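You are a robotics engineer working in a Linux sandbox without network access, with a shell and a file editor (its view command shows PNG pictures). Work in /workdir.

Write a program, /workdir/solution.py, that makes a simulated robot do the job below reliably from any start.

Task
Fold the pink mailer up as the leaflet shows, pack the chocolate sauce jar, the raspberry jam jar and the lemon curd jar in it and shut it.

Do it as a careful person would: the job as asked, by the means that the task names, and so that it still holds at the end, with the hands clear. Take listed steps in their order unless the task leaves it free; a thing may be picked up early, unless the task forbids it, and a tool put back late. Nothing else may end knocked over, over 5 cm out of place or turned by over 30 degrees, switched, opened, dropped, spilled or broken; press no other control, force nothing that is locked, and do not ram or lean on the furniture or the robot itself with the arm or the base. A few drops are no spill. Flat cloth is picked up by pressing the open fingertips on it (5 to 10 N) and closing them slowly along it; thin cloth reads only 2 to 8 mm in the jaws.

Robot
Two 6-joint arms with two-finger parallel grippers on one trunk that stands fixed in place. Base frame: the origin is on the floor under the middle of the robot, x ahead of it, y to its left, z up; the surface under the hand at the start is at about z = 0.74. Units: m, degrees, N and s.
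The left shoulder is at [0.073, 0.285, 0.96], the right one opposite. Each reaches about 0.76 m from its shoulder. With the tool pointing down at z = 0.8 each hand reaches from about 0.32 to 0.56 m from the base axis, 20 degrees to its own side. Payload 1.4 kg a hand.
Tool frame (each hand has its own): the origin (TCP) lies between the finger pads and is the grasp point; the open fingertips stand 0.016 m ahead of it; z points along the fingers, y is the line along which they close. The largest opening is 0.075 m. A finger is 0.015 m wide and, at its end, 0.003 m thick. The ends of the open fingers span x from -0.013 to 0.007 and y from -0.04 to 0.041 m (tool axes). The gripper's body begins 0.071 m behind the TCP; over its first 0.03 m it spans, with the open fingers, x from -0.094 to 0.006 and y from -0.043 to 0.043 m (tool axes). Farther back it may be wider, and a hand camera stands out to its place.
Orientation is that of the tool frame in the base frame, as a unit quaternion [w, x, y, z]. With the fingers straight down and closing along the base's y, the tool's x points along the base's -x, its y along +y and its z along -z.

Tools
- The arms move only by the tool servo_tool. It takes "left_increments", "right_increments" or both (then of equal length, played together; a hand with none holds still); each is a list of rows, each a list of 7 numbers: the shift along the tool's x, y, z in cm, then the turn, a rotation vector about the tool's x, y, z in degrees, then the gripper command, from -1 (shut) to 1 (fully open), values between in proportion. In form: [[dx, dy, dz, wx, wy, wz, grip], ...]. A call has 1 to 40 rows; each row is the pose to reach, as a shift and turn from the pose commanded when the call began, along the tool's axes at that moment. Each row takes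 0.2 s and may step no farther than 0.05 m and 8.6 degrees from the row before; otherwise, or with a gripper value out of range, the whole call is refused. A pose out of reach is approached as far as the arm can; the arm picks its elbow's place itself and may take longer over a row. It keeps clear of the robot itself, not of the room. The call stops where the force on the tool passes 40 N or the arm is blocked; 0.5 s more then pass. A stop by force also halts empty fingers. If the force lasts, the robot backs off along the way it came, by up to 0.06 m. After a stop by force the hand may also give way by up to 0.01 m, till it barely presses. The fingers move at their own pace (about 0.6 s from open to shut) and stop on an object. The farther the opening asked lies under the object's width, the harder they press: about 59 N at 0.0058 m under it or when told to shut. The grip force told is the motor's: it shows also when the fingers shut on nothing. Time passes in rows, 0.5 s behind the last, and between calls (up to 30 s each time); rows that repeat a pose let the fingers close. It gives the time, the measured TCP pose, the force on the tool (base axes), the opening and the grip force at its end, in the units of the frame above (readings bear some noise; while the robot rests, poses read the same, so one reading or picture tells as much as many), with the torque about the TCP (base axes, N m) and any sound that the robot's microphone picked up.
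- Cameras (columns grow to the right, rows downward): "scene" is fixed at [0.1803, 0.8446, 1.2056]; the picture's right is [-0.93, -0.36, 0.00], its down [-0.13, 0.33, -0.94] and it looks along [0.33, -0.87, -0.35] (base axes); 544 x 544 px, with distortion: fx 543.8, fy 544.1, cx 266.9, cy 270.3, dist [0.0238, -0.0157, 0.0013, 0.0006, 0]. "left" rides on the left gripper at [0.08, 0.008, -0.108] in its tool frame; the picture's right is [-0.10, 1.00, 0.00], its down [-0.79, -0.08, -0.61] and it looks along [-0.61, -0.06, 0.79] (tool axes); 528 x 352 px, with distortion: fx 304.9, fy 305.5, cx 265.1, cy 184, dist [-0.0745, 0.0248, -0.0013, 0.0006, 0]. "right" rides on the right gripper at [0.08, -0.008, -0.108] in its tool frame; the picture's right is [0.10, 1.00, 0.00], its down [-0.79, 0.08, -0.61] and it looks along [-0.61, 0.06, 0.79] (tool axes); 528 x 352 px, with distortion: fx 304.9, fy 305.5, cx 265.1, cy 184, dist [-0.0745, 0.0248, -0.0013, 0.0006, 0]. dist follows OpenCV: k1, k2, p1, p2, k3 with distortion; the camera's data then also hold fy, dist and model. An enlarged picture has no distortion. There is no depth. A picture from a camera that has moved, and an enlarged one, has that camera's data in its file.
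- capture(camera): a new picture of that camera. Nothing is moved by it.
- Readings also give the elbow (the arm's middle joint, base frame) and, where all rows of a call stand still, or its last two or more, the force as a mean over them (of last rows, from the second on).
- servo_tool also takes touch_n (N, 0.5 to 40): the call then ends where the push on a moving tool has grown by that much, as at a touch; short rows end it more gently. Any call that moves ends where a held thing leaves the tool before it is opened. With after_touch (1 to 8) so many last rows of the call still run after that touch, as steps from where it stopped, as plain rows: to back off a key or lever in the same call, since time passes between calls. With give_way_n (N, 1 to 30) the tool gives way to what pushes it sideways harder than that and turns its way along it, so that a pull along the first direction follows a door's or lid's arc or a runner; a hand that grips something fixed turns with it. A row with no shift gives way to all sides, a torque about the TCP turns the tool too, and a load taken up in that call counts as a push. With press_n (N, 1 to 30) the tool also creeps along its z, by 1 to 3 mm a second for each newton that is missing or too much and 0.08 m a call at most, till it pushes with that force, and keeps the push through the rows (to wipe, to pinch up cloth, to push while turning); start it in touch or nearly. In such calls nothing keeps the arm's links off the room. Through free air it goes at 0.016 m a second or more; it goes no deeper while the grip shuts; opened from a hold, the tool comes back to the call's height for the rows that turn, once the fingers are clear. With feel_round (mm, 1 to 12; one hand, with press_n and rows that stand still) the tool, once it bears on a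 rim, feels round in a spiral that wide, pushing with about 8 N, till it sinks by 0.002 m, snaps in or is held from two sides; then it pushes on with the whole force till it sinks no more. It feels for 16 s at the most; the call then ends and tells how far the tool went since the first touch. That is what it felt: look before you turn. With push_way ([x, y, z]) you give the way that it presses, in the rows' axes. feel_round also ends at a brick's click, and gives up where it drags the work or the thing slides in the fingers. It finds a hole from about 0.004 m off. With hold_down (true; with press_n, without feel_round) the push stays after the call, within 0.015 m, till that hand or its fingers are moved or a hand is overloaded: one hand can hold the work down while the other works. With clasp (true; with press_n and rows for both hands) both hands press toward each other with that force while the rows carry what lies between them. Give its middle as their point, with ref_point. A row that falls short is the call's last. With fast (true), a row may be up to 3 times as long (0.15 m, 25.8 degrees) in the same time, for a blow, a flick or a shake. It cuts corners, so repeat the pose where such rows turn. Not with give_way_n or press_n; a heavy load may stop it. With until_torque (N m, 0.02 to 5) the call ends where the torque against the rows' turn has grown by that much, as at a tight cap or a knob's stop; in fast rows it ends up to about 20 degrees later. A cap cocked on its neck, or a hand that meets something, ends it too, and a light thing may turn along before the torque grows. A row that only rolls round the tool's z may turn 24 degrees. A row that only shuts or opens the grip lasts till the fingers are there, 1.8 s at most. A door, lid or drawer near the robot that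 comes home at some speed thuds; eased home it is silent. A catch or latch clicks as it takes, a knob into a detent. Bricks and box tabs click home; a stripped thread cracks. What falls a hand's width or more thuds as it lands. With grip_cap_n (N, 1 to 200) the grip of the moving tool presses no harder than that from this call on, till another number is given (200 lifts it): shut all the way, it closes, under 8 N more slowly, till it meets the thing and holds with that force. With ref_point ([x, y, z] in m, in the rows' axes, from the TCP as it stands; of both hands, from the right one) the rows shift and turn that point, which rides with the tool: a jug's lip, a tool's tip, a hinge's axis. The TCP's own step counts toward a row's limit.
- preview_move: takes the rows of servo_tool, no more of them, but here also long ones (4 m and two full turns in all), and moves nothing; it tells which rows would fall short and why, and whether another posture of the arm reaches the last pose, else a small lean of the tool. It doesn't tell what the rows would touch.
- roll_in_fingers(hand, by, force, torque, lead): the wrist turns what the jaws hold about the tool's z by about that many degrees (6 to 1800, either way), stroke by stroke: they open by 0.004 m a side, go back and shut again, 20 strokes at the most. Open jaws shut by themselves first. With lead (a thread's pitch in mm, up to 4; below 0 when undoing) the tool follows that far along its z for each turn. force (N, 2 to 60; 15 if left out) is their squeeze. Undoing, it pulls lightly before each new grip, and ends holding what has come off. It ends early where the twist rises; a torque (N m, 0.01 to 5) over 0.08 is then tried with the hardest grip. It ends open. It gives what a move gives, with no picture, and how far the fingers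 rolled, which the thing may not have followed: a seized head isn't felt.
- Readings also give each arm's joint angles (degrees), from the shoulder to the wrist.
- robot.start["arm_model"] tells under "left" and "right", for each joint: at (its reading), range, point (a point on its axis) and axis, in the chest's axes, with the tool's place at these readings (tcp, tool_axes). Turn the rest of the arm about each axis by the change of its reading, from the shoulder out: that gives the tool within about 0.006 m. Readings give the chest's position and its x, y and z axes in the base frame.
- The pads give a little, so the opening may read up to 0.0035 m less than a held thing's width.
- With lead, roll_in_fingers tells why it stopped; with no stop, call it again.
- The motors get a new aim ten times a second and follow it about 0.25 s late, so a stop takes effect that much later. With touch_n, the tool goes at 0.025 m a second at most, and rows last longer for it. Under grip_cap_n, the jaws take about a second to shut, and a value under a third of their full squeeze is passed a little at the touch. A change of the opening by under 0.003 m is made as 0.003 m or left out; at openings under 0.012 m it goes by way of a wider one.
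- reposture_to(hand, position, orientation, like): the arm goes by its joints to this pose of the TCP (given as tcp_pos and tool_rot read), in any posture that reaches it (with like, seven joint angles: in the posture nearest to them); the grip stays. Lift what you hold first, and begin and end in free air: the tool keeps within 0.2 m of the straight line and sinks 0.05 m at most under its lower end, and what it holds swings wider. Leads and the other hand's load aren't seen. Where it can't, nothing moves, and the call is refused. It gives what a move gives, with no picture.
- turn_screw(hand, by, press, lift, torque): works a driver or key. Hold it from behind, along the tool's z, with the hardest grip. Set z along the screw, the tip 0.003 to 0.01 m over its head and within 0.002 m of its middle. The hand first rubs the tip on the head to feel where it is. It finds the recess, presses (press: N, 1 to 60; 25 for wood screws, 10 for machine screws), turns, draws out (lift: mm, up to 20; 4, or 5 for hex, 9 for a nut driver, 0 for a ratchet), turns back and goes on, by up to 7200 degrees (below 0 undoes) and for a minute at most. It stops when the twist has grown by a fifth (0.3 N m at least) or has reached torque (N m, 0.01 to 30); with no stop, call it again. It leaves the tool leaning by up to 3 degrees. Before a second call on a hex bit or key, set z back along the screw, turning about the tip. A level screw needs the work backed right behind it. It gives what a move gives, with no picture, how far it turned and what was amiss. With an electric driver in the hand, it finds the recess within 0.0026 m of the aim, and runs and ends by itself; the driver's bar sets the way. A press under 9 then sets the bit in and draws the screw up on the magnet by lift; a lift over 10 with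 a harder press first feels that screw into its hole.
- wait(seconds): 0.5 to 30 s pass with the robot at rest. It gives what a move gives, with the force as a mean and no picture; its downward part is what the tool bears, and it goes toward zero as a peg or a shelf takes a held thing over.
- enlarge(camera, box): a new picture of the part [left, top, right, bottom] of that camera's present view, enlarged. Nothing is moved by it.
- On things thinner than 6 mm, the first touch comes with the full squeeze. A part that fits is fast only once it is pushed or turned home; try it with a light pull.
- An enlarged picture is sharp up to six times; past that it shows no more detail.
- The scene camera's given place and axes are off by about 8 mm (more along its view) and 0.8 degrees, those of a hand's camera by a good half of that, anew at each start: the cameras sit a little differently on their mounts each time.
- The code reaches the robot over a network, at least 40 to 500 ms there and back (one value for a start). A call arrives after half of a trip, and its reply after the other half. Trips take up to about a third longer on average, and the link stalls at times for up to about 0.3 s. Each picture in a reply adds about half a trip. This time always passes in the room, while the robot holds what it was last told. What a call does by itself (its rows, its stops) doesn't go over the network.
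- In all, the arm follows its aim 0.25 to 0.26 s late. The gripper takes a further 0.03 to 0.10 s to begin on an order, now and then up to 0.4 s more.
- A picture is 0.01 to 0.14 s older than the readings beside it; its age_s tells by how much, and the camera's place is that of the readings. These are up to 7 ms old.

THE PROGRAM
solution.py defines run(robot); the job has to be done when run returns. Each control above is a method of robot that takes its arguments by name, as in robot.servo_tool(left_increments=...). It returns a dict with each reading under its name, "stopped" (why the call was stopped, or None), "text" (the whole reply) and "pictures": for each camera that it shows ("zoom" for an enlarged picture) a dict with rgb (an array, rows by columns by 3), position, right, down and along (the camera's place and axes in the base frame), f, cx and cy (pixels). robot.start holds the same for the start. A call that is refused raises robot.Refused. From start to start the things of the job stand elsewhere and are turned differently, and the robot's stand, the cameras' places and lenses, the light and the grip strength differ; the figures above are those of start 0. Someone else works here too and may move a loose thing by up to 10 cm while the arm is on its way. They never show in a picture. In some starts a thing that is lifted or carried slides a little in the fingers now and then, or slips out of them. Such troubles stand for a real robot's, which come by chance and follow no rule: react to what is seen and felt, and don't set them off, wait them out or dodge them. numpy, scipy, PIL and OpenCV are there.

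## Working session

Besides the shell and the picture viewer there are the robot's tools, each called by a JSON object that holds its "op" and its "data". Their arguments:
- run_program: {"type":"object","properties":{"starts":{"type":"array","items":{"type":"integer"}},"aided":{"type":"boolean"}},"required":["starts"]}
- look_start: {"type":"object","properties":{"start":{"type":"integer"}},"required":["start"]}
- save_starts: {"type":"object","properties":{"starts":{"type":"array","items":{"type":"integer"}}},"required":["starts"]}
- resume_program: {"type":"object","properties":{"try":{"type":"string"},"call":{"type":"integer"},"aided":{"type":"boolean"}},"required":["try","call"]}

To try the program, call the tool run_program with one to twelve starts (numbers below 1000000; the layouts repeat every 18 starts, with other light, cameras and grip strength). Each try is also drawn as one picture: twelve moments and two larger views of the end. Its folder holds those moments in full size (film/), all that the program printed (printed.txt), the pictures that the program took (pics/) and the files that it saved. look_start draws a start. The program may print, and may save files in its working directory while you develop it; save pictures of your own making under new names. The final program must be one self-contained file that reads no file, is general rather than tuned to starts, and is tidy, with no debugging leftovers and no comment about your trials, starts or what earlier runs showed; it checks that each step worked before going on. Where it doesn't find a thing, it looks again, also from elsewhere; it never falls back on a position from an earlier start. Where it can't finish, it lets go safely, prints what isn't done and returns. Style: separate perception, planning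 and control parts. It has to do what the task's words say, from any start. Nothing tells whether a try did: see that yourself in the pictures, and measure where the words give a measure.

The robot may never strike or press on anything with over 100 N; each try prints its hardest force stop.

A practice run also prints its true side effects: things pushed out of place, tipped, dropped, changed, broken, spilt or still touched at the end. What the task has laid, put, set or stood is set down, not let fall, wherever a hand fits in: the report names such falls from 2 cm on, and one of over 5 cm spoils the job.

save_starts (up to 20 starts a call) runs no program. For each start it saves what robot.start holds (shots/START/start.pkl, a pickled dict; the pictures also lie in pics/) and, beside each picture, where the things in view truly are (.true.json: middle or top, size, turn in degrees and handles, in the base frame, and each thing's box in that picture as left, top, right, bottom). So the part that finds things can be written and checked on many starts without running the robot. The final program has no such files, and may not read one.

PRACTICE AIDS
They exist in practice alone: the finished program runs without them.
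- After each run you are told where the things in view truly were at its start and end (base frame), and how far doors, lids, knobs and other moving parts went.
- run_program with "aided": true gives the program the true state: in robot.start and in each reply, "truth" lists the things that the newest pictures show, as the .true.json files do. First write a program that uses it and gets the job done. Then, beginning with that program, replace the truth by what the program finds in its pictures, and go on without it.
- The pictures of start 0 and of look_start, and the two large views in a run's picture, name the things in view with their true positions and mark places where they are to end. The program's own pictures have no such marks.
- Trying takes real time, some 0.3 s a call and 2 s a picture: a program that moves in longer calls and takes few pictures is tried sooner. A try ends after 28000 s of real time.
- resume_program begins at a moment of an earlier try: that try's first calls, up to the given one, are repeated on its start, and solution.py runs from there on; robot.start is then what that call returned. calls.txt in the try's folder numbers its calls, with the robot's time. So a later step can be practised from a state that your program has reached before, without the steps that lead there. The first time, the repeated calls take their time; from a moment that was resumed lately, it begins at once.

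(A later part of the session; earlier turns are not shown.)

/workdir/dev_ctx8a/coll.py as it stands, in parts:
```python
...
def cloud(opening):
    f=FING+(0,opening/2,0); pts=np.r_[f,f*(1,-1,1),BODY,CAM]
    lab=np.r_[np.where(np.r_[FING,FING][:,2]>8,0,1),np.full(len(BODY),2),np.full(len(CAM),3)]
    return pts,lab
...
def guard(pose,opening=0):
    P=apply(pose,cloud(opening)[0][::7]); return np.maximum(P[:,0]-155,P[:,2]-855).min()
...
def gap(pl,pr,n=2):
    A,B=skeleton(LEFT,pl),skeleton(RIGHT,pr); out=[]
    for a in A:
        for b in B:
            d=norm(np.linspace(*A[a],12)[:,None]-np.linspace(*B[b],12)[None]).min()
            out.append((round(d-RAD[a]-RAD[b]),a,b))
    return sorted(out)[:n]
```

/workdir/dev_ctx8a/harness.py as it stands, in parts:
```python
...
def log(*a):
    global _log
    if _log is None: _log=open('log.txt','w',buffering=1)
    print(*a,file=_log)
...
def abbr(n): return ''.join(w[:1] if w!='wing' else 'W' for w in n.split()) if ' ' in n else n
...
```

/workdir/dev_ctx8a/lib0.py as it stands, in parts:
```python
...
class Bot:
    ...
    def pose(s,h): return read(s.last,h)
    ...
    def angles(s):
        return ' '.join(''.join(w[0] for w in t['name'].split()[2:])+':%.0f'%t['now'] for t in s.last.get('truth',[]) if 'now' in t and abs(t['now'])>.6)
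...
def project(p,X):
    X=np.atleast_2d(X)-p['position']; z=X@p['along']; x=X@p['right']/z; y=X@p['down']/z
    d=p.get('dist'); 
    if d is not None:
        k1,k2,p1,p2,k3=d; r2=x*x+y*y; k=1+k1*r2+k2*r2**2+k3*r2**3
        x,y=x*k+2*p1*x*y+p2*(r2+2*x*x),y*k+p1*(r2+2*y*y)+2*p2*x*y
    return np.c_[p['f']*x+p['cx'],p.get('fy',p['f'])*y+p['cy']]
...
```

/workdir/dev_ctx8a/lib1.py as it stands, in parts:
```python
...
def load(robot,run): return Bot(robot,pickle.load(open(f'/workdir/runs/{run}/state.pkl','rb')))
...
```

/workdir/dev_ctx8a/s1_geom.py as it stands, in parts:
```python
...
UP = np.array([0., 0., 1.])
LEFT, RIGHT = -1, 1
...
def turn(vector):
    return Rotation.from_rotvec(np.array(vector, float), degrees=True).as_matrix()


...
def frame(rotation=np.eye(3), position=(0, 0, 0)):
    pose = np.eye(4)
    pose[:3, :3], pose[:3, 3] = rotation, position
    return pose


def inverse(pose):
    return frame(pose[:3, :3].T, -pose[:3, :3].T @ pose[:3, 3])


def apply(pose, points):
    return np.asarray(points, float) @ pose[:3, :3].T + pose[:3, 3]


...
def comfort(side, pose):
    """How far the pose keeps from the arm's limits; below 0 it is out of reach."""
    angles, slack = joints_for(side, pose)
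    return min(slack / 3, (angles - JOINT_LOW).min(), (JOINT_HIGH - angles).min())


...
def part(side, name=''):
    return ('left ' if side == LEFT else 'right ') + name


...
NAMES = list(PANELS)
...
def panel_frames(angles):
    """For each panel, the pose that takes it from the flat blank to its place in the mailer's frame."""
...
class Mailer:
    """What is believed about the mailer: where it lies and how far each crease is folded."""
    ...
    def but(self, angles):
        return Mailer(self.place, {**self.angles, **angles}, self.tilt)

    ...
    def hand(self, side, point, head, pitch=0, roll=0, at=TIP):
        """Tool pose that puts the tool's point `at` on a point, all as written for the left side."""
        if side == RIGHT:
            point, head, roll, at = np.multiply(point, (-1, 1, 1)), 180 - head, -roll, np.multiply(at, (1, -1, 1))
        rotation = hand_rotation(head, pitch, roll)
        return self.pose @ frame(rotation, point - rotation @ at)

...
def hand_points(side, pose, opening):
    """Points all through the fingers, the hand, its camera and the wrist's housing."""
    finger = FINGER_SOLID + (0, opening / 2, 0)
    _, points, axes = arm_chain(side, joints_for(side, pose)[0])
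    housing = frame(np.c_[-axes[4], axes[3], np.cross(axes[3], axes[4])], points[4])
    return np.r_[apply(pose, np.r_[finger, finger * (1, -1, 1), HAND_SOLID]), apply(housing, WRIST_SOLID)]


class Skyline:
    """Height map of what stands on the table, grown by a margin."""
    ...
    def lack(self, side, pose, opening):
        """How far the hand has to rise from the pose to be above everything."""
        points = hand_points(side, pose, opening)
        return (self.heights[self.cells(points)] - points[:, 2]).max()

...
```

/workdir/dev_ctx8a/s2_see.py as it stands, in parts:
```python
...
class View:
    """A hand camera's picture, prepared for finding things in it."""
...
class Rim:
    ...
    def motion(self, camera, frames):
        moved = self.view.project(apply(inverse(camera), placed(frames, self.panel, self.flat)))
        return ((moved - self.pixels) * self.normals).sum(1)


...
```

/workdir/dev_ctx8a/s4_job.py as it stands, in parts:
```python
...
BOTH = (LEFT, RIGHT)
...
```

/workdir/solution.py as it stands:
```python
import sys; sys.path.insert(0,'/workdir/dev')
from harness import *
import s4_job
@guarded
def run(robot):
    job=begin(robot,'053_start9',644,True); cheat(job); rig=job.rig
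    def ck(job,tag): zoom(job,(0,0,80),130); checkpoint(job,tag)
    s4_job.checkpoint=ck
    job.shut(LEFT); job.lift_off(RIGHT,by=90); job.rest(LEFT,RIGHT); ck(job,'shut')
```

```bash
cd /workdir; cat runs/045_start9/solution.py; cut -c1-190 runs/045_start9/log.txt | head -42; cat runs/046_start9/solution.py; cut -c1-210 runs/046_start9/log.txt | head -30
```

```text
import sys; sys.path.insert(0,'/workdir/dev')
from harness import *
@guarded
def run(robot):
    job=begin(robot,'036_start9',270,True); cheat(job); rig=job.rig; job.mailer.angles['back']=74; job.mailer.angles['front']=76
    job.hold(LEFT,(-200,0),0,32,0,70,16)
    job.fold_ear(RIGHT,'back ear'); job.fold_ear(RIGHT,'front ear'); job.withdraw(LEFT,60); job.observe(RIGHT); checkpoint(job,'right ears')
    job.hold(RIGHT,(-200,0),0,32,0,70,16)
    job.fold_ear(LEFT,'back ear'); job.fold_ear(LEFT,'front ear'); job.withdraw(RIGHT,60); job.observe(LEFT); zoom(job); checkpoint(job,'left ears')
#276 hold l [-197    3    6] miss [ 0 -3 -1] w70/0 F [-1  2 19] (362 -9 -93) lfe:-9 lbe:-11 front:81 back:82 lid:6 rbe:-11 rfe:-9
#279 by back ear r [-129   92    8] miss [-1  0  1] w0/41 F [0 0 0] (362 -9 -93) lfe:-9 lbe:-11 front:81 back:74 lid:6 rbe:-11 rfe:-9
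#280 sweep r [-138   71    8] miss [-2  4  4] w0/40 F [ 0  4 -1] (362 -9 -93) lfe:-9 lbe:-11 front:81 back:74 lid:6 rbe:-5 rfe:-9
#282 sweep r [-137   49   26] miss [-1 -4 -3] w0/41 F [-1  3 -3] (362 -9 -94 tilt2) lfe:-9 lbe:-11 front:81 back:81 lid:6 rbe:21 rfe:-9
#284 sweep r [-121   25   30] miss [2 1 1] w0/41 F [-1  1  0] (362 -9 -94) lfe:-9 lbe:-11 front:81 back:81 lid:6 rbe:69 rfe:-9
#286 sweep r [-88  23  33] miss [-1  1 -1] w0/40 F [-1  1 -1] (362 -9 -94) lfe:-9 lbe:-11 front:81 back:74 lid:6 rbe:120 rfe:-9
#288 sweep r [-67  39  24] miss [2 1 0] w0/40 F [ 0 -1  2] (362 -9 -94) lfe:-9 lbe:-11 front:81 back:66 lid:6 rbe:157 rfe:-9
#290 sweep r [-62  54  20] miss [ 2 -3 -1] w0/40 F [-1 -1  1] (362 -9 -93) lfe:-9 lbe:-6 front:81 back:49 lid:5 rbe:172 rfe:-9
#291 sprung r [-112   26   34] miss [ 0 -2 -1] w0/40 F [ 0 -1  1] (362 -9 -93) lfe:-9 lbe:-7 front:81 back:60 lid:5 rbe:94 rfe:-9
#295 by front ear r [-133  -90   11] miss [ 1  2 -1] w0/40 F [0 0 0] (362 -9 -93) lfe:-9 lbe:-7 front:80 back:60 lid:5 rbe:94 rfe:-9
#296 sweep r [-138  -65   16] miss [-2 -4 -1] w0/40 F [ 0 -1  0] (362 -9 -93) lfe:-9 lbe:-7 front:82 back:60 lid:5 rbe:94 rfe:7
#298 sweep r [-140  -51   22] miss [0 5 0] w0/41 F [ 0 -4  0] (363 -9 -93) lfe:-9 lbe:-7 front:86 back:60 lid:5 rbe:94 rfe:25
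#300 sweep r [-119  -18   31] miss [ 1 -7 -1] w0/41 F [-1  2 -1] (364 -9 -93) lfe:-9 lbe:-7 front:85 back:60 lid:5 rbe:94 rfe:76
#302 sweep r [-89 -23  31] miss [-1  1 -1] w0/40 F [-1 -1  1] (364 -9 -93) lfe:-9 lbe:-7 front:77 back:61 lid:5 rbe:94 rfe:114
#304 sweep r [-67 -41  24] miss [ 2  3 -1] w0/40 F [-1 -1  1] (364 -9 -93) lfe:-9 lbe:-7 front:75 back:61 lid:5 rbe:94 rfe:150
#306 sweep r [-62 -52  16] miss [2 1 1] w0/40 F [-2 -1  2] (363 -9 -93) lfe:-9 lbe:-7 front:75 back:61 lid:5 rbe:94 rfe:168
#307 sprung r [-114  -24   29] miss [2 1 2] w0/40 F [ 2  2 -2] (363 -9 -93) lfe:-9 lbe:-7 front:75 back:61 lid:5 rbe:94 rfe:91
== CK 314 right ears t=549.8 (363 -9 -93) lfe:-9 lbe:-7 front:75 back:61 lid:5 rbe:94 rfe:90
   believed [367.5  -8.6 -93. ] front:75 back:61 lid:5 lfe:-9 lbe:-7 rfe:90 rbe:94
#318 hold r [-196    0    6] miss [ 0  0 -1] w70/0 F [ 1  0 16] (363 -9 -93) lfe:-9 lbe:-7 front:75 back:61 lid:5 rbe:94 rfe:90
#320 by back ear l [-131   95    1] miss [ 1 -1 -2] w0/43 F [-1  1  0] (363 -9 -93) lfe:-9 lbe:-7 front:75 back:61 lid:5 rbe:94 rfe:90
#321 sweep l [-139   74    3] miss [-1  5  5] w0/42 F [ 0  3 -1] (363 -9 -93) lfe:-9 front:75 back:68 lid:5 rbe:94 rfe:90
#323 sweep l [-135   54   28] miss [-2 -5 -2] w0/42 F [ 0  2 -1] (363 -9 -93 tilt3) lfe:-9 lbe:24 front:75 back:72 lid:5 rbe:94 row:2 rfe:90
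#325 sweep l [-118   31   38] miss [1 2 0] w0/42 F [-1  2 -1] (363 -9 -93) lfe:-9 lbe:70 front:75 back:77 lid:5 rbe:94 rfe:90
#327 sweep l [-88  31  41] miss [ 0  0 -2] w0/43 F [-1  1  0] (363 -9 -93) lfe:-9 lbe:114 front:75 back:74 lid:5 rbe:94 rfe:90
#329 sweep l [-67  49  27] miss [ 2 -2  0] w0/42 F [ 0 -1  2] (363 -9 -93) lfe:-9 lbe:154 front:75 back:64 lid:5 rbe:94 rfe:90
#331 sweep l [-60  60  22] miss [ 0 -4 -2] w0/42 F [-1 -1  2] (363 -9 -93) lfe:-9 lbe:172 front:75 back:55 lid:5 rbe:94 rfe:90
#332 sprung l [-112   33   40] miss [ 0  0 -1] w0/43 F [ 0 -2  1] (363 -9 -93) lfe:-9 lbe:93 front:75 back:60 lid:5 rbe:94 rfe:90
#338 by front ear l [-131  -87   10] miss [-1 -1  0] w0/42 F [ 0 -1  0] (363 -9 -93) lfe:-9 lbe:92 front:75 back:60 lid:5 rbe:93 rfe:90
#339 sweep l [-138  -69   15] miss [-2  0 -1] w0/42 F [0 1 1] (363 -9 -93) lbe:92 front:75 back:60 lid:5 rbe:93 rfe:90
#341 sweep l [-138  -51   21] miss [-2  5  2] w0/42 F [ 1 -3 -1] (363 -9 -93) lfe:16 lbe:92 front:86 back:60 lid:5 rbe:93 rfe:90
#343 sweep l [-119  -24   33] miss [ 1 -1 -1] w0/43 F [-2 -1  1] (364 -9 -93) lfe:70 lbe:92 front:89 back:60 lid:5 rbe:93 rfe:90
#345 sweep l [-89 -23  33] miss [ 0  0 -1] w0/42 F [-2 -2  0] (364 -9 -93) lfe:113 lbe:92 front:76 back:60 lid:5 rbe:93 rfe:90
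#347 sweep l [-67 -40  23] miss [1 2 0] w0/42 F [-1 -2  2] (364 -9 -93) lfe:153 lbe:92 front:75 back:60 lid:5 rbe:93 rfe:90
#349 sweep l [-62 -51  17] miss [2 0 0] w0/42 F [-1 -1  1] (364 -9 -93) lfe:170 lbe:92 front:75 back:60 lid:5 rbe:93 rfe:90
#350 sprung l [-113  -26   31] miss [1 2 1] w0/43 F [-1  1  0] (364 -9 -93) lfe:92 lbe:92 front:74 back:60 lid:5 rbe:93 rfe:90
== CK 358 left ears t=616.4 (364 -9 -93) lfe:92 lbe:92 front:74 back:60 lid:5 rbe:93 rfe:90
   believed [368.5  -8.6 -93. ] front:74 back:60 lid:5 lfe:92 lbe:92 rfe:90 rbe:93
import sys; sys.path.insert(0,'/workdir/dev')
from harness import *
@guarded
def run(robot):
    job=begin(robot,'045_start9',358,True); cheat(job); rig=job.rig
    job.raise_side(LEFT); job.let_go(RIGHT); job.observe(LEFT); checkpoint(job,'left up')
    job.raise_side(RIGHT); job.observe(RIGHT); checkpoint(job,'right up')
    job.raise_back(RIGHT,97); job.observe(RIGHT); checkpoint(job,'restored')
    job.roll_side(RIGHT); checkpoint(job,'side rolled')
    rig.grip(RIGHT,40); rep(job,RIGHT,'open'); job.withdraw(RIGHT,80); rig.look(RIGHT); zoom(job); checkpoint(job,'right side')
#361 took front r [-63 -67  34] miss [1 1 0] w2/56 F [1 0 0] (368 -8 -92) lfe:92 lbe:92 front:74 back:61 lid:5 rbe:93 rfe:90
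#364 lifted r [-62 -57  81] miss [ 1  0 -1] w2/56 F [ 0  0 -1] (364 -9 -93 tilt24) lfe:92 lbe:92 front:65 back:62 lid:5 rbe:93 rfe:90
#368 under l [-220    5    7] miss [ 1 -2  1] w0/42 F [-1 -1  0] (362 -18 -93 tilt21) low:3 lfe:92 lbe:92 front:69 back:62 lid:5 rbe:93 rfe:90
#369 lowered r [-70 -62  36] miss [8 5 0] w2/56 F [-5  0  6] (364 -17 -93) low:9 lwt:9 lfe:92 liw:8 lbe:92 front:90 back:63 lid:5 rbe:93 rfe:90
#370 sweep l [-200    3   57] miss [-6  0 -4] w0/42 F [-1  2  0] (364 -17 -93) low:22 lwt:11 lfe:92 liw:10 lbe:92 front:90 back:63 lid:5 rbe:93 rfe:90
#372 sweep l [-167   -1   95] miss [-2  4  0] w0/42 F [-1  1 -1] (364 -16 -93) low:48 lwt:9 lfe:92 liw:8 lbe:92 front:90 back:63 lid:5 rbe:93 rfe:90
#374 sweep l [-122    0  112] miss [-1  3  1] w4/0 F [-1  1 -1] (364 -16 -93) low:75 lwt:7 lfe:92 liw:6 lbe:92 front:90 back:63 lid:5 rbe:93 rfe:90
#376 sweep l [-94   2 110] miss [ 1  0 -2] w20/0 F [-2 -1  0] (364 -15 -93) low:90 lwt:10 lfe:92 liw:8 lbe:92 front:90 back:63 lid:5 rbe:93 rfe:90
#377 sweep l [-94   3 109] miss [ 1 -1 -1] w20/0 F [-2 -1  1] (364 -15 -93) low:90 lwt:10 lfe:92 liw:9 lbe:92 front:90 back:63 lid:5 rbe:93 rfe:90
#378 left l [-188    2   79] miss [0 1 0] w0/43 F [ 0 -1  1] (364 -15 -93) low:45 lfe:92 lbe:92 front:90 back:63 lid:5 rbe:93 rfe:90
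== CK 385 left up t=658.9 (365 -14 -93) low:45 lfe:92 lbe:92 front:81 back:63 lid:5 rbe:93 rfe:90
   believed [369.5 -13.6 -93. ] front:81 back:63 lid:5 lfe:92 lbe:92 low:45 rfe:90 rbe:93
#388 took front l [-63 -62  36] miss [ 2  0 -1] w2/56 F [ 1  1 -1] (370 -13 -92) low:44 lfe:92 lbe:92 front:81 back:64 lid:5 rbe:93 rfe:90
#391 lifted l [-62 -59  80] miss [1 2 0] w2/56 F [ 0  0 -1] (362 -15 -92 tilt23) low:44 lfe:92 lbe:92 front:66 back:64 lid:5 rbe:93 rfe:90
#395 under r [-220    6    9] miss [ 1 -3 -1] w0/42 F [-1  1  0] (359 -2 -92 tilt19) low:44 lfe:92 lbe:92 front:71 back:64 lid:5 rbe:93 row:4 rfe:90
#396 lowered l [-72 -66  36] miss [10  9 -1] w2/56 F [-4 -1  9] (360 -3 -92) low:44 lfe:92 lbe:92 front:91 back:65 riw:8 lid:5 rwt:8 rbe:93 row:8 rfe:90
#397 sweep r [-200   -1   59] miss [-6  4 -6] w0/41 F [-2 -1  0] (360 -3 -92) low:44 lfe:92 lbe:92 front:91 back:65 riw:10 lid:5 rwt:12 rbe:93 row:22 rfe:90
#399 sweep r [-167   -3   92] miss [-2  6  2] w0/42 F [-1  0  0] (360 -4 -92) low:44 lfe:92 lbe:92 front:91 back:65 riw:8 lid:5 rwt:9 rbe:93 row:47 rfe:90
#401 sweep r [-123    2  112] miss [0 0 1] w4/0 F [-2  1 -1] (360 -3 -91) low:44 lfe:92 lbe:92 front:91 back:65 riw:6 lid:5 rwt:7 rbe:93 row:74 rfe:90
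#403 sweep r [-92   4 111] miss [-1 -1 -3] w20/0 F [-1 -1  1] (360 -4 -91) low:44 lfe:92 lbe:92 front:91 back:65 riw:9 lid:5 rwt:10 rbe:93 row:90 rfe:90
#404 sweep r [-93   4 110] miss [ 0 -2 -2] w20/0 F [-2 -2  2] (361 -4 -91) low:44 lfe:92 lbe:92 front:91 back:65 riw:9 lid:5 rwt:11 rbe:93 row:90 rfe:90
#405 left r [-188    2   79] miss [1 0 0] w0/43 F [ 1 -2  2] (361 -4 -91) low:44 lfe:92 lbe:92 front:91 back:65 lid:5 rbe:93 row:45 rfe:90
== CK 409 right up t=698.2 (361 -4 -91) low:44 lfe:92 lbe:92 front:91 back:65 lid:5 rbe:93 row:45 rfe:90
   believed [365.5  -3.6 -91. ] front:91 back:65 lid:5 lfe:92 lbe:92 low:44 rfe:90 rbe:93 row:45
FAILED ion.py", line 8, in run
    job.raise_back(RIGHT,97); job.observe(RIGHT); checkpoint(job,'restored')
    ~~~~~~~~~~~~~~^^^^^^^^^^
  File "/workdir/dev/s4_job.py", line 274, in raise_back
    rest, after = m.angles['back'], sprung(top) if rest < 50 or top > 120 else 80
                                                   ^^^^
```

```bash
cd /workdir; for r in 034 035 047 049 050 051 053; do echo "--- $r"; sed -n '5,30p' runs/${r}_start9/solution.py; done; cut -c1-170 runs/034_start9/log.txt | head -14; cut -c1-170 runs/035_start9/log.txt | head -32
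```

```text
--- 034
    job=begin(robot,'033_start9',159,True); cheat(job)
    job.start_back(RIGHT); job.observe(RIGHT); checkpoint(job,'back started')
    job.hold(LEFT,(-70,-8),15,30,0,56); 
    job.raise_back(RIGHT,100); job.withdraw(LEFT,90); job.observe(RIGHT); checkpoint(job,'back 100')
    job.hold(LEFT,(-200,0),20,30,0,70,20); job.raise_back(RIGHT,150); job.withdraw(LEFT,90); job.observe(RIGHT); checkpoint(job,'back 150')
--- 035
    job=begin(robot,'034_start9',186,True); cheat(job)
    job.hold(LEFT,(-70,-14),5,35,5,50); 
    job.raise_back(RIGHT,70); job.withdraw(LEFT,90); job.observe(RIGHT); checkpoint(job,'back 70')
    job.hold(LEFT,(-220,0),0,32,0,70,20); job.raise_back(RIGHT,160); job.observe(RIGHT); checkpoint(job,'back 160')
    job.raise_front(RIGHT,162); job.observe(RIGHT); checkpoint(job,'front 162')
--- 047
    job=begin(robot,'046_start9',409,True); cheat(job); rig=job.rig
    job.raise_back(RIGHT,97); job.observe(RIGHT); checkpoint(job,'restored')
    job.roll_side(RIGHT); checkpoint(job,'side rolled')
    rig.grip(RIGHT,40); rep(job,RIGHT,'open'); job.withdraw(RIGHT,80); rig.look(RIGHT); zoom(job); checkpoint(job,'right side')
--- 049
    job=begin(robot,'047_start9',432,True); cheat(job); rig=job.rig
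    job.roll_over(RIGHT); checkpoint(job,'side rolled')
    rig.grip(RIGHT,40); rep(job,RIGHT,'open'); job.withdraw(RIGHT,80); rig.look(RIGHT); zoom(job); checkpoint(job,'right side')
--- 050
    job=begin(robot,'049_start9',454,True); cheat(job); rig=job.rig
    job.hold(RIGHT,(-97,0,67),0,12,0,50,8); g=rig.arms[RIGHT].goal
    for f in (14,20,26,10):
        rig.move({RIGHT:Goal(g.pose,None,-f*UP,g.at)},hold=2); rep(job,RIGHT,'press %d'%f)
    rig.look(RIGHT); job.lift_off(RIGHT); rep(job,RIGHT,'off'); checkpoint(job,'pressed')
    job.let_go(LEFT); job.hold(RIGHT,(-97,0,67),0,20,0,50,14); job.observe(LEFT); checkpoint(job,'held')
    job.roll_side(LEFT); rig.grip(LEFT,30); job.withdraw(LEFT,80); checkpoint(job,'left rolled')
    job.hold(LEFT,(-97,0,67),0,12,0,50,22); job.lift_off(LEFT,RIGHT); job.rest(RIGHT); job.observe(LEFT); zoom(job); checkpoint(job,'tray')
--- 051
def run(robot):
    job=begin(robot,'050_start9',514,True); cheat(job); rig=job.rig
    job.jars={k:jar_true(job,k) for k in('raspberry','chocolate','lemon')}
    job.hold(LEFT,(-96,0,67),0,3,15,0,16); job.lift_off(LEFT); cheat(job)
    job.hold_front(RIGHT); cheat(job); job.lean_lid(LEFT); job.let_go(RIGHT); job.rest(RIGHT); job.observe(LEFT); checkpoint(job,'leant')
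    job.pack_jar(LEFT,'raspberry',-49); job.rest(LEFT); jars(job)
    job.pack_jar(RIGHT,'chocolate',0); jars(job)
    job.pack_jar(RIGHT,'lemon',-49); job.observe(RIGHT); zoom(job); jars(job); checkpoint(job,'packed')
--- 053
    job=begin(robot,'052_start9',611,True); cheat(job); rig=job.rig
    job.take_tuck(LEFT); job.fold_wing(RIGHT); job.rest(RIGHT); checkpoint(job,'wing')
    job.fold_tuck(LEFT); job.rest(LEFT); zoom(job); cheat(job); checkpoint(job,'tuck')
#163 regripped r [-52 -59  34] miss [1 0 0] w2/56 F [ 0  1 -1] (358 -34 -119) lfe:-9 front:85 rfe:-9
#165 carried r [-52 -59  35] miss [0 0 0] w2/56 F [0 0 0] (320 -23 -110) lfe:-9 front:85 rfe:-9
#171 hold l [-62 107   6] miss [-2 -4 -1] w0/42 F [ 0  0 14] (320 -23 -110) lfe:-9 front:85 rfe:-9
#172 sweep r [-52 -49  56] miss [ 1 -1  2] w2/56 F [-1 -1 -3] (320 -23 -110 tilt11) lfe:-9 front:86 back:11 rfe:-9
#174 sweep r [-52 -20  94] miss [1 0 0] w2/56 F [-1 -1 -3] (328 -26 -110 tilt32) lfe:-9 front:88 back:29 lid:4 rfe:-9
#176 sweep r [-53   0 108] miss [ 2  1 -1] w2/56 F [-2 -2 -3] (335 -29 -109 tilt43) low:-2 lfe:-9 front:88 back:40 lid:4 rfe:-9
#177 sprung r [-51 -40  72] miss [0 0 0] w2/56 F [1 1 0] (323 -25 -109 tilt19) lfe:-9 front:87 back:19 rfe:-9
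#180 down r [-51 -58  35] miss [ 0  0 -1] w2/56 F [1 0 1] (320 -23 -109) lfe:-9 front:86 back:15 rfe:-9
#183 out r [-72 -64  90] miss [2 1 2] w30/0 F [-1  0  0] (320 -24 -109 tilt14) lfe:-9 front:78 back:14 rfe:-9
== CK 186 back started t=336.9 (319 -24 -109 tilt14) lfe:-9 front:78 back:14 rfe:-9
   believed [ 323.5  -23.6 -109. ] front:78 back:14 lfe:-9 rfe:-9
#190 hold l [-68  -3   5] miss [ 1 -4  0] w56/0 F [ 0  1 19] (317 -24 -109) lfe:-9 front:77 back:14 rfe:-9
#195 under r [-60 274   5] miss [ -2 -23 -24] w0/41 F [-6  2 16] (317 -23 -109) lfe:-9 front:77 back:14 rfe:-9
#196 sweep r [-62 239   5] miss [ 0 13 17] w0/41 F [-3  2  4] (318 -23 -108) lfe:-9 front:77 back:17 rfe:-9
#190 hold l [-67 -12   8] miss [ 0 -2 -2] w50/0 F [-1  2 20] (317 -24 -109) lfe:-9 front:76 back:14 rfe:-9
#192 under r [-72 248   7] miss [ 2  1 -1] w0/41 F [ 0 -1  1] (317 -24 -109) lfe:-9 front:76 back:14 rfe:-9
#193 sweep r [-70 244  25] miss [3 3 8] w0/40 F [ 0  2 -2] (318 -23 -109) lfe:-9 front:76 back:18 rfe:-9
#195 sweep r [-63 207 119] miss [ 1 -2  4] w0/40 F [-1  1 -1] (323 -22 -106) lfe:-9 front:76 back:39 lid:9 rfe:-9
#197 sweep r [-63 121 183] miss [ 1 -2 -2] w0/41 F [-1  4  0] (327 -21 -104) lfe:-9 front:76 back:71 lid:8 rfe:-9
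#198 sweep r [-61 120 185] miss [-1 -1 -4] w0/41 F [-2  1  1] (327 -21 -104) lfe:-9 front:76 back:71 lid:8 rfe:-9 tuck:2
#199 sprung r [-67 247  31] miss [-1  1 -1] w0/41 F [-1  0  1] (327 -21 -104) lfe:-9 front:76 back:31 rfe:-9
== CK 205 back 70 t=378.3 (327 -21 -104) lfe:-9 front:76 back:31 rfe:-9
   believed [ 331.5  -20.6 -104. ] front:76 back:31 lfe:-9 rfe:-9
#211 hold l [-219    1    6] miss [ 2 -1 -1] w70/0 F [ 1  2 20] (327 -21 -104) lfe:-9 front:76 back:31 rfe:-9
#214 under r [-66 246  48] miss [ 0 -1 -1] w0/40 F [1 0 1] (327 -21 -104) lfe:-9 front:76 back:31 rfe:-9
#215 sweep r [-63 231  80] miss [0 1 7] w0/41 F [0 1 0] (327 -21 -104) lfe:-9 front:76 back:34 rfe:-9
#217 sweep r [-62 145 171] miss [0 0 0] w0/40 F [-1  2  0] (327 -21 -104 tilt4) low:2 lfe:-9 front:76 back:60 lid:6 rfe:-9
#219 sweep r [-62  44 191] miss [ 0  0 -1] w0/41 F [1 2 0] (326 -21 -104) lfe:-9 front:76 back:90 lid:8 rfe:-9
#221 sweep r [-62 -20 137] miss [ 0 -1 -3] w0/40 F [ 0 -1  1] (326 -21 -104) lfe:-9 front:76 back:104 lid:8 rfe:-9
#223 sweep r [-64 -17  54] miss [  2  23 -16] w0/41 F [-1  1 10] (326 -21 -104) lfe:-9 lbe:-6 front:76 back:140 lid:16 rbe:-6 rfe:-9
#225 sweep r [-67 -26  44] miss [  5  36 -22] w0/40 F [-2 -8 32] (326 -21 -104) lfe:-9 lbe:-24 front:63 back:148 lid:16 rbe:-24 rfe:-9
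#226 sprung r [-62 128 176] miss [0 1 1] w0/41 F [ 0  2 -1] (326 -21 -104) lfe:-9 lbe:-11 front:63 back:83 lid:6 rbe:-11 rfe:-9
== CK 230 back 160 t=425.5 (326 -21 -104) lfe:-9 lbe:-11 front:63 back:83 lid:6 rbe:-11 rfe:-9
   believed [ 330.5  -20.6 -104. ] front:63 back:83 lid:6 lfe:-9 lbe:-11 rfe:-9 rbe:-11
#232  > right hand OOR: row 2 (row 2: the arm would meet the robot's body; short by 0.005 m and 0.0 degrees)
#233  > right hand OOR: row 1 (row 1: the arm would meet the robot's body; short by 0.017 m and 2.0 degrees)
#234  > right hand OOR: row 1 (row 1: the arm would meet the robot's body; short by 0.006 m and 0.0 degrees)
#236 sweep r [-39 -83  62] miss [  4  -3 -25] w0/41 F [ 0 -1  1] (326 -21 -104) lfe:-9 lbe:-11 front:74 back:83 lid:6 rbe:-11 rfe:-9
#238 sweep r [-30 -41  72] miss [ -5 -12 -25] w0/42 F [-3 -2  1] (326 -21 -104) lfe:-9 lbe:-11 front:81 back:83 lid:6 rbe:-11 rfe:-9
#240 sweep r [-31 -27  62] miss [ -4   0 -21] w0/40 F [-1 -1 -1] (326 -21 -104) lfe:-9 lbe:-11 front:81 back:83 lid:6 rbe:-11 rfe:-9
#242 sweep r [-40 -21  38] miss [  5  11 -18] w0/40 F [-1  1  0] (326 -21 -104) lfe:-9 lbe:-11 front:81 back:83 lid:6 rbe:-11 rfe:-9
#243 sweep r [-43 -18  36] miss [  8   8 -17] w0/40 F [0 0 0] (326 -21 -104) lfe:-9 lbe:-11 front:81 back:82 lid:6 rbe:-11 rfe:-9
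#244 sprung r [-39 -84  86] miss [  4   3 -45] w0/40 F [1 0 0] (326 -21 -104) lfe:-9 lbe:-11 front:81 back:82 lid:6 rbe:-11 rfe:-9
== CK 248 front 162 t=448.0 (326 -21 -104) lfe:-9 lbe:-11 front:81 back:82 lid:6 rbe:-11 rfe:-9
   believed [ 330.5  -20.6 -104. ] front:81 back:82 lid:6 lfe:-9 lbe:-11 rfe:-9 rbe:-11
```

```bash
mkdir -p /workdir/w && cd /workdir && cat > w/lookout.py <<'E'
import sys; sys.path.insert(0,'dev')
from harness import *
import coll
st=pickle.load(open('shots/9/start.pkl','rb'))
arms={s:Arm(s,st) for s in BOTH}
V={s:View(st['pictures'][a.name],np.eye(4),a.mount,75) for s,a in arms.items()}
def both(d): return {(part(s,k) if part(s,k) in NAMES else k):v for k,v in d.items() for s in BOTH}
W=dict(front=80,back=80,lid=5)
E={**W,'front ear':90,'back ear':90}
T={**E,'front':88,'back':90,'outer wall':90,'wall top':88,'inner wall':92}
STATES={'walls':(W,['front','back','lid','front ear','back ear']),
 'ears':({**E,'back':62,'front':74},['front','back','lid','front ear','back ear','outer wall']),
 'flaps':({**E,'outer wall':45},['front','back','lid','outer wall','wall top','inner wall']),
 'tray':(T,['lid','outer wall','inner wall','tuck']),
 'leant':({**T,'lid':-21},['lid','tuck','wing']),
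 'wings':({**T,'lid':-18,'wing':90,'tuck':50},['lid','tuck','wing']),
 'shut':({**T,'lid':88,'wing':90,'tuck':88},['lid']),}
HOME=Mailer((355,40,-90))
def info(side,pose,angles,names):
    v=V[side]; cam=inverse(HOME.pose)@pose@arms[side].mount
    rim=Rim(v,cam,angles); 
    if len(rim.panel)<3: return np.zeros((3+len(names),)*2)
    fr=panel_frames(angles)
    J=[rim.motion(inverse(frame(turn(UP*e[2]),(e[0],e[1],0)))@cam,fr)/.05 for e in np.eye(3)*.05]
    J+=[rim.motion(cam,panel_frames({**angles,n:angles.get(n,0)+.05}))/.05 for n in names]
    J=np.array(J); return (J*rim.length/25)@J.T
def rate(spots,verbose=False):
    out=[]
    for k,(a,names) in STATES.items():
        a=both(a); names=list(both(dict.fromkeys(names,0)))
        I=np.diag([1/144,1/144,1/25]+[1/400]*len(names))+sum(info(s,HOME.hand(s,*sp),a,names) for s in BOTH for sp in spots)
        sd=np.sqrt(np.diag(np.linalg.inv(I))); out.append(np.sum(np.log(sd*np.r_[1,1,2,[.5]*len(names)]+.5)))
        if verbose: print(' ',k,sd[:3],{abbr(n):round(x,1) for n,x in zip(names,sd[3:])})
    return sum(out)
SKY=Skyline(np.concatenate([HOME.but(both(a)).cloud() for a,_ in STATES.values()]+[HOME.but({'back':b}).cloud() for b in (30,50,110)]),60)
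def ok(sp):
    P={s:HOME.hand(s,*sp) for s in BOTH}
    return all(comfort(s,P[s])>10 and coll.guard(P[s],75)>10 and SKY.lack(s,P[s],75)<-5 and hand_points(s,P[s],75)[:,1].min()>-385 and hand_points(s,P[s],75)[:,0].max()<530 for s in BOTH) and coll.gap(P[LEFT],P[RIGHT])[0][0]>70
if __name__=='__main__':
    rng=np.random.default_rng(int(sys.argv[1])); C=[]; t0=time.time()
    while time.time()-t0<240:
        p=rng.uniform((-330,-190,110),(-90,120,330)); head=rng.uniform(-40,130); 
        pitch,roll=rng.uniform(-10,60),rng.uniform(-50,30)
        sp=(tuple(np.round(p,-1)),round(head/5)*5,round(pitch/5)*5,round(roll/5)*5)
        cam=HOME.hand(LEFT,*sp)@arms[LEFT].mount; px=V[LEFT].project(apply(inverse(cam)@HOME.pose,(-20,10,70)))
        if not(170<px[0]<360 and 40<px[1]<150) or not ok(sp): continue
        C.append((rate([sp]),sp))
    C.sort(key=lambda c:c[0]); print(len(C))
    for r,sp in C[:7]: print(round(r,1),np.array(sp[0]),sp[1:])
    rate([C[0][1]],True)
    D=sorted(((rate([C[0][1],sp]),sp) for _,sp in C[1:len(C):max(1,len(C)//120)]),key=lambda c:c[0])
    for r,sp in D[:4]: print('second',round(r,1),np.array(sp[0]),sp[1:])
    rate([C[0][1],D[0][1]],True)
E
export OMP_NUM_THREADS=1; (python3 w/lookout.py 1 > w/lo1.txt 2>&1 &) ; python3 w/lookout.py 2 > w/lo2.txt 2>&1; sleep 5; sed 's/np.float64//g' w/lo1.txt w/lo2.txt
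```

```text
2489
7.8 [-100.  -60.  150.] (85, 35, -45)
8.9 [-110.  -70.  140.] (60, 45, -30)
8.9 [-100. -100.  140.] (40, 40, -20)
9.1 [-120.  -90.  150.] (90, 35, -15)
9.2 [-160.  -10.  170.] (100, -10, -35)
9.2 [-140.  -70.  150.] (115, 0, -35)
9.4 [-120.  -80.  160.] (70, 35, -45)
  walls [0.3 0.3 0.1] {'front': (0.4), 'back': (1.3), 'lid': (2.1), 'lfe': (0.8), 'rfe': (0.8), 'lbe': (2.2), 'rbe': (2.2)}
  ears [0.4 0.5 0.1] {'front': (0.6), 'back': (1.3), 'lid': (2.1), 'lfe': (1.0), 'rfe': (1.0), 'lbe': (1.0), 'rbe': (1.0), 'low': (0.6), 'row': (0.6)}
  flaps [0.2 0.7 0.1] {'front': (0.7), 'back': (1.3), 'lid': (1.9), 'low': (0.8), 'row': (0.8), 'lwt': (7.9), 'rwt': (8.0), 'liw': (8.1), 'riw': (8.1)}
  tray [0.4 0.4 0.2] {'lid': (0.7), 'low': (0.9), 'row': (0.9), 'liw': (2.8), 'riw': (2.8), 'tuck': (3.2)}
  leant [0.3 0.4 0.2] {'lid': (1.0), 'tuck': (4.0), 'lW': (2.5), 'rW': (2.5)}
  wings [0.3 0.4 0.2] {'lid': (0.5), 'tuck': (1.3), 'lW': (0.8), 'rW': (0.8)}
  shut [0.4 0.4 0.2] {'lid': (2.4)}
second -3.2 [-180.   20.  130.] (10, 55, 5)
second -2.6 [-150.   50.  190.] (55, 20, -30)
second -2.5 [-190.   20.  180.] (15, 35, 20)
second -2.5 [-150.  -50.  230.] (105, -10, -15)
  walls [0.2 0.3 0.1] {'front': (0.3), 'back': (0.5), 'lid': (0.8), 'lfe': (0.6), 'rfe': (0.6), 'lbe': (1.1), 'rbe': (1.1)}
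  ears [0.3 0.3 0.1] {'front': (0.5), 'back': (0.5), 'lid': (0.9), 'lfe': (0.8), 'rfe': (0.8), 'lbe': (0.9), 'rbe': (0.9), 'low': (0.5), 'row': (0.5)}
  flaps [0.2 0.2 0.1] {'front': (0.4), 'back': (0.5), 'lid': (0.8), 'low': (0.6), 'row': (0.6), 'lwt': (6.9), 'rwt': (7.0), 'liw': (6.9), 'riw': (7.0)}
  tray [0.3 0.2 0.1] {'lid': (0.3), 'low': (0.8), 'row': (0.8), 'liw': (2.7), 'riw': (2.7), 'tuck': (1.3)}
  leant [0.3 0.2 0.1] {'lid': (0.7), 'tuck': (2.7), 'lW': (1.1), 'rW': (1.1)}
  wings [0.3 0.2 0.1] {'lid': (0.3), 'tuck': (1.0), 'lW': (0.8), 'rW': (0.8)}
  shut [0.3 0.3 0.2] {'lid': (2.0)}
2476
6.7 [-140.  -80.  120.] (95, 30, -30)
7.4 [-130.  -60.  140.] (90, 15, -40)
7.8 [-120.  -70.  130.] (100, 30, -40)
8.2 [-140.  -40.  160.] (85, 10, -40)
8.6 [-130.  -70.  140.] (75, 35, -25)
8.8 [-140.  -50.  150.] (125, -5, -45)
8.9 [-110.  -70.  130.] (60, 45, -40)
  walls [0.3 0.3 0.1] {'front': (0.4), 'back': (1.2), 'lid': (1.9), 'lfe': (1.1), 'rfe': (1.1), 'lbe': (2.1), 'rbe': (2.1)}
  ears [0.3 0.4 0.1] {'front': (0.5), 'back': (1.1), 'lid': (1.8), 'lfe': (1.0), 'rfe': (1.0), 'lbe': (1.0), 'rbe': (1.0), 'low': (0.5), 'row': (0.5)}
  flaps [0.2 0.6 0.1] {'front': (0.6), 'back': (1.1), 'lid': (1.6), 'low': (0.8), 'row': (0.8), 'lwt': (9.4), 'rwt': (9.4), 'liw': (9.9), 'riw': (9.9)}
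  tray [0.4 0.4 0.2] {'lid': (0.7), 'low': (1.0), 'row': (1.0), 'liw': (2.2), 'riw': (2.3), 'tuck': (3.3)}
  leant [0.3 0.4 0.2] {'lid': (0.9), 'tuck': (3.7), 'lW': (2.2), 'rW': (2.2)}
  wings [0.3 0.4 0.2] {'lid': (0.5), 'tuck': (1.4), 'lW': (1.0), 'rW': (1.0)}
  shut [0.5 0.4 0.3] {'lid': (0.6)}
second -2.8 [-120.  -70.  120.] (20, 55, 5)
second -2.8 [-130.  -60.  140.] (90, 15, -40)
second -2.4 [-150.   10.  220.] (-25, 15, 25)
second -2.3 [-200.   30.  200.] (10, 50, 30)
  walls [0.2 0.3 0.1] {'front': (0.3), 'back': (0.6), 'lid': (1.0), 'lfe': (0.9), 'rfe': (0.9), 'lbe': (1.6), 'rbe': (1.5)}
  ears [0.3 0.3 0.1] {'front': (0.4), 'back': (0.5), 'lid': (0.8), 'lfe': (0.9), 'rfe': (0.9), 'lbe': (0.7), 'rbe': (0.8), 'low': (0.4), 'row': (0.4)}
  flaps [0.2 0.3 0.1] {'front': (0.4), 'back': (0.6), 'lid': (0.9), 'low': (0.8), 'row': (0.8), 'lwt': (9.0), 'rwt': (9.1), 'liw': (8.9), 'riw': (9.0)}
  tray [0.2 0.3 0.1] {'lid': (0.4), 'low': (0.7), 'row': (0.7), 'liw': (2.0), 'riw': (2.0), 'tuck': (1.9)}
  leant [0.2 0.2 0.1] {'lid': (0.5), 'tuck': (2.4), 'lW': (1.0), 'rW': (0.9)}
  wings [0.3 0.2 0.1] {'lid': (0.3), 'tuck': (1.2), 'lW': (0.8), 'rW': (0.8)}
  shut [0.4 0.2 0.2] {'lid': (0.4)}
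```

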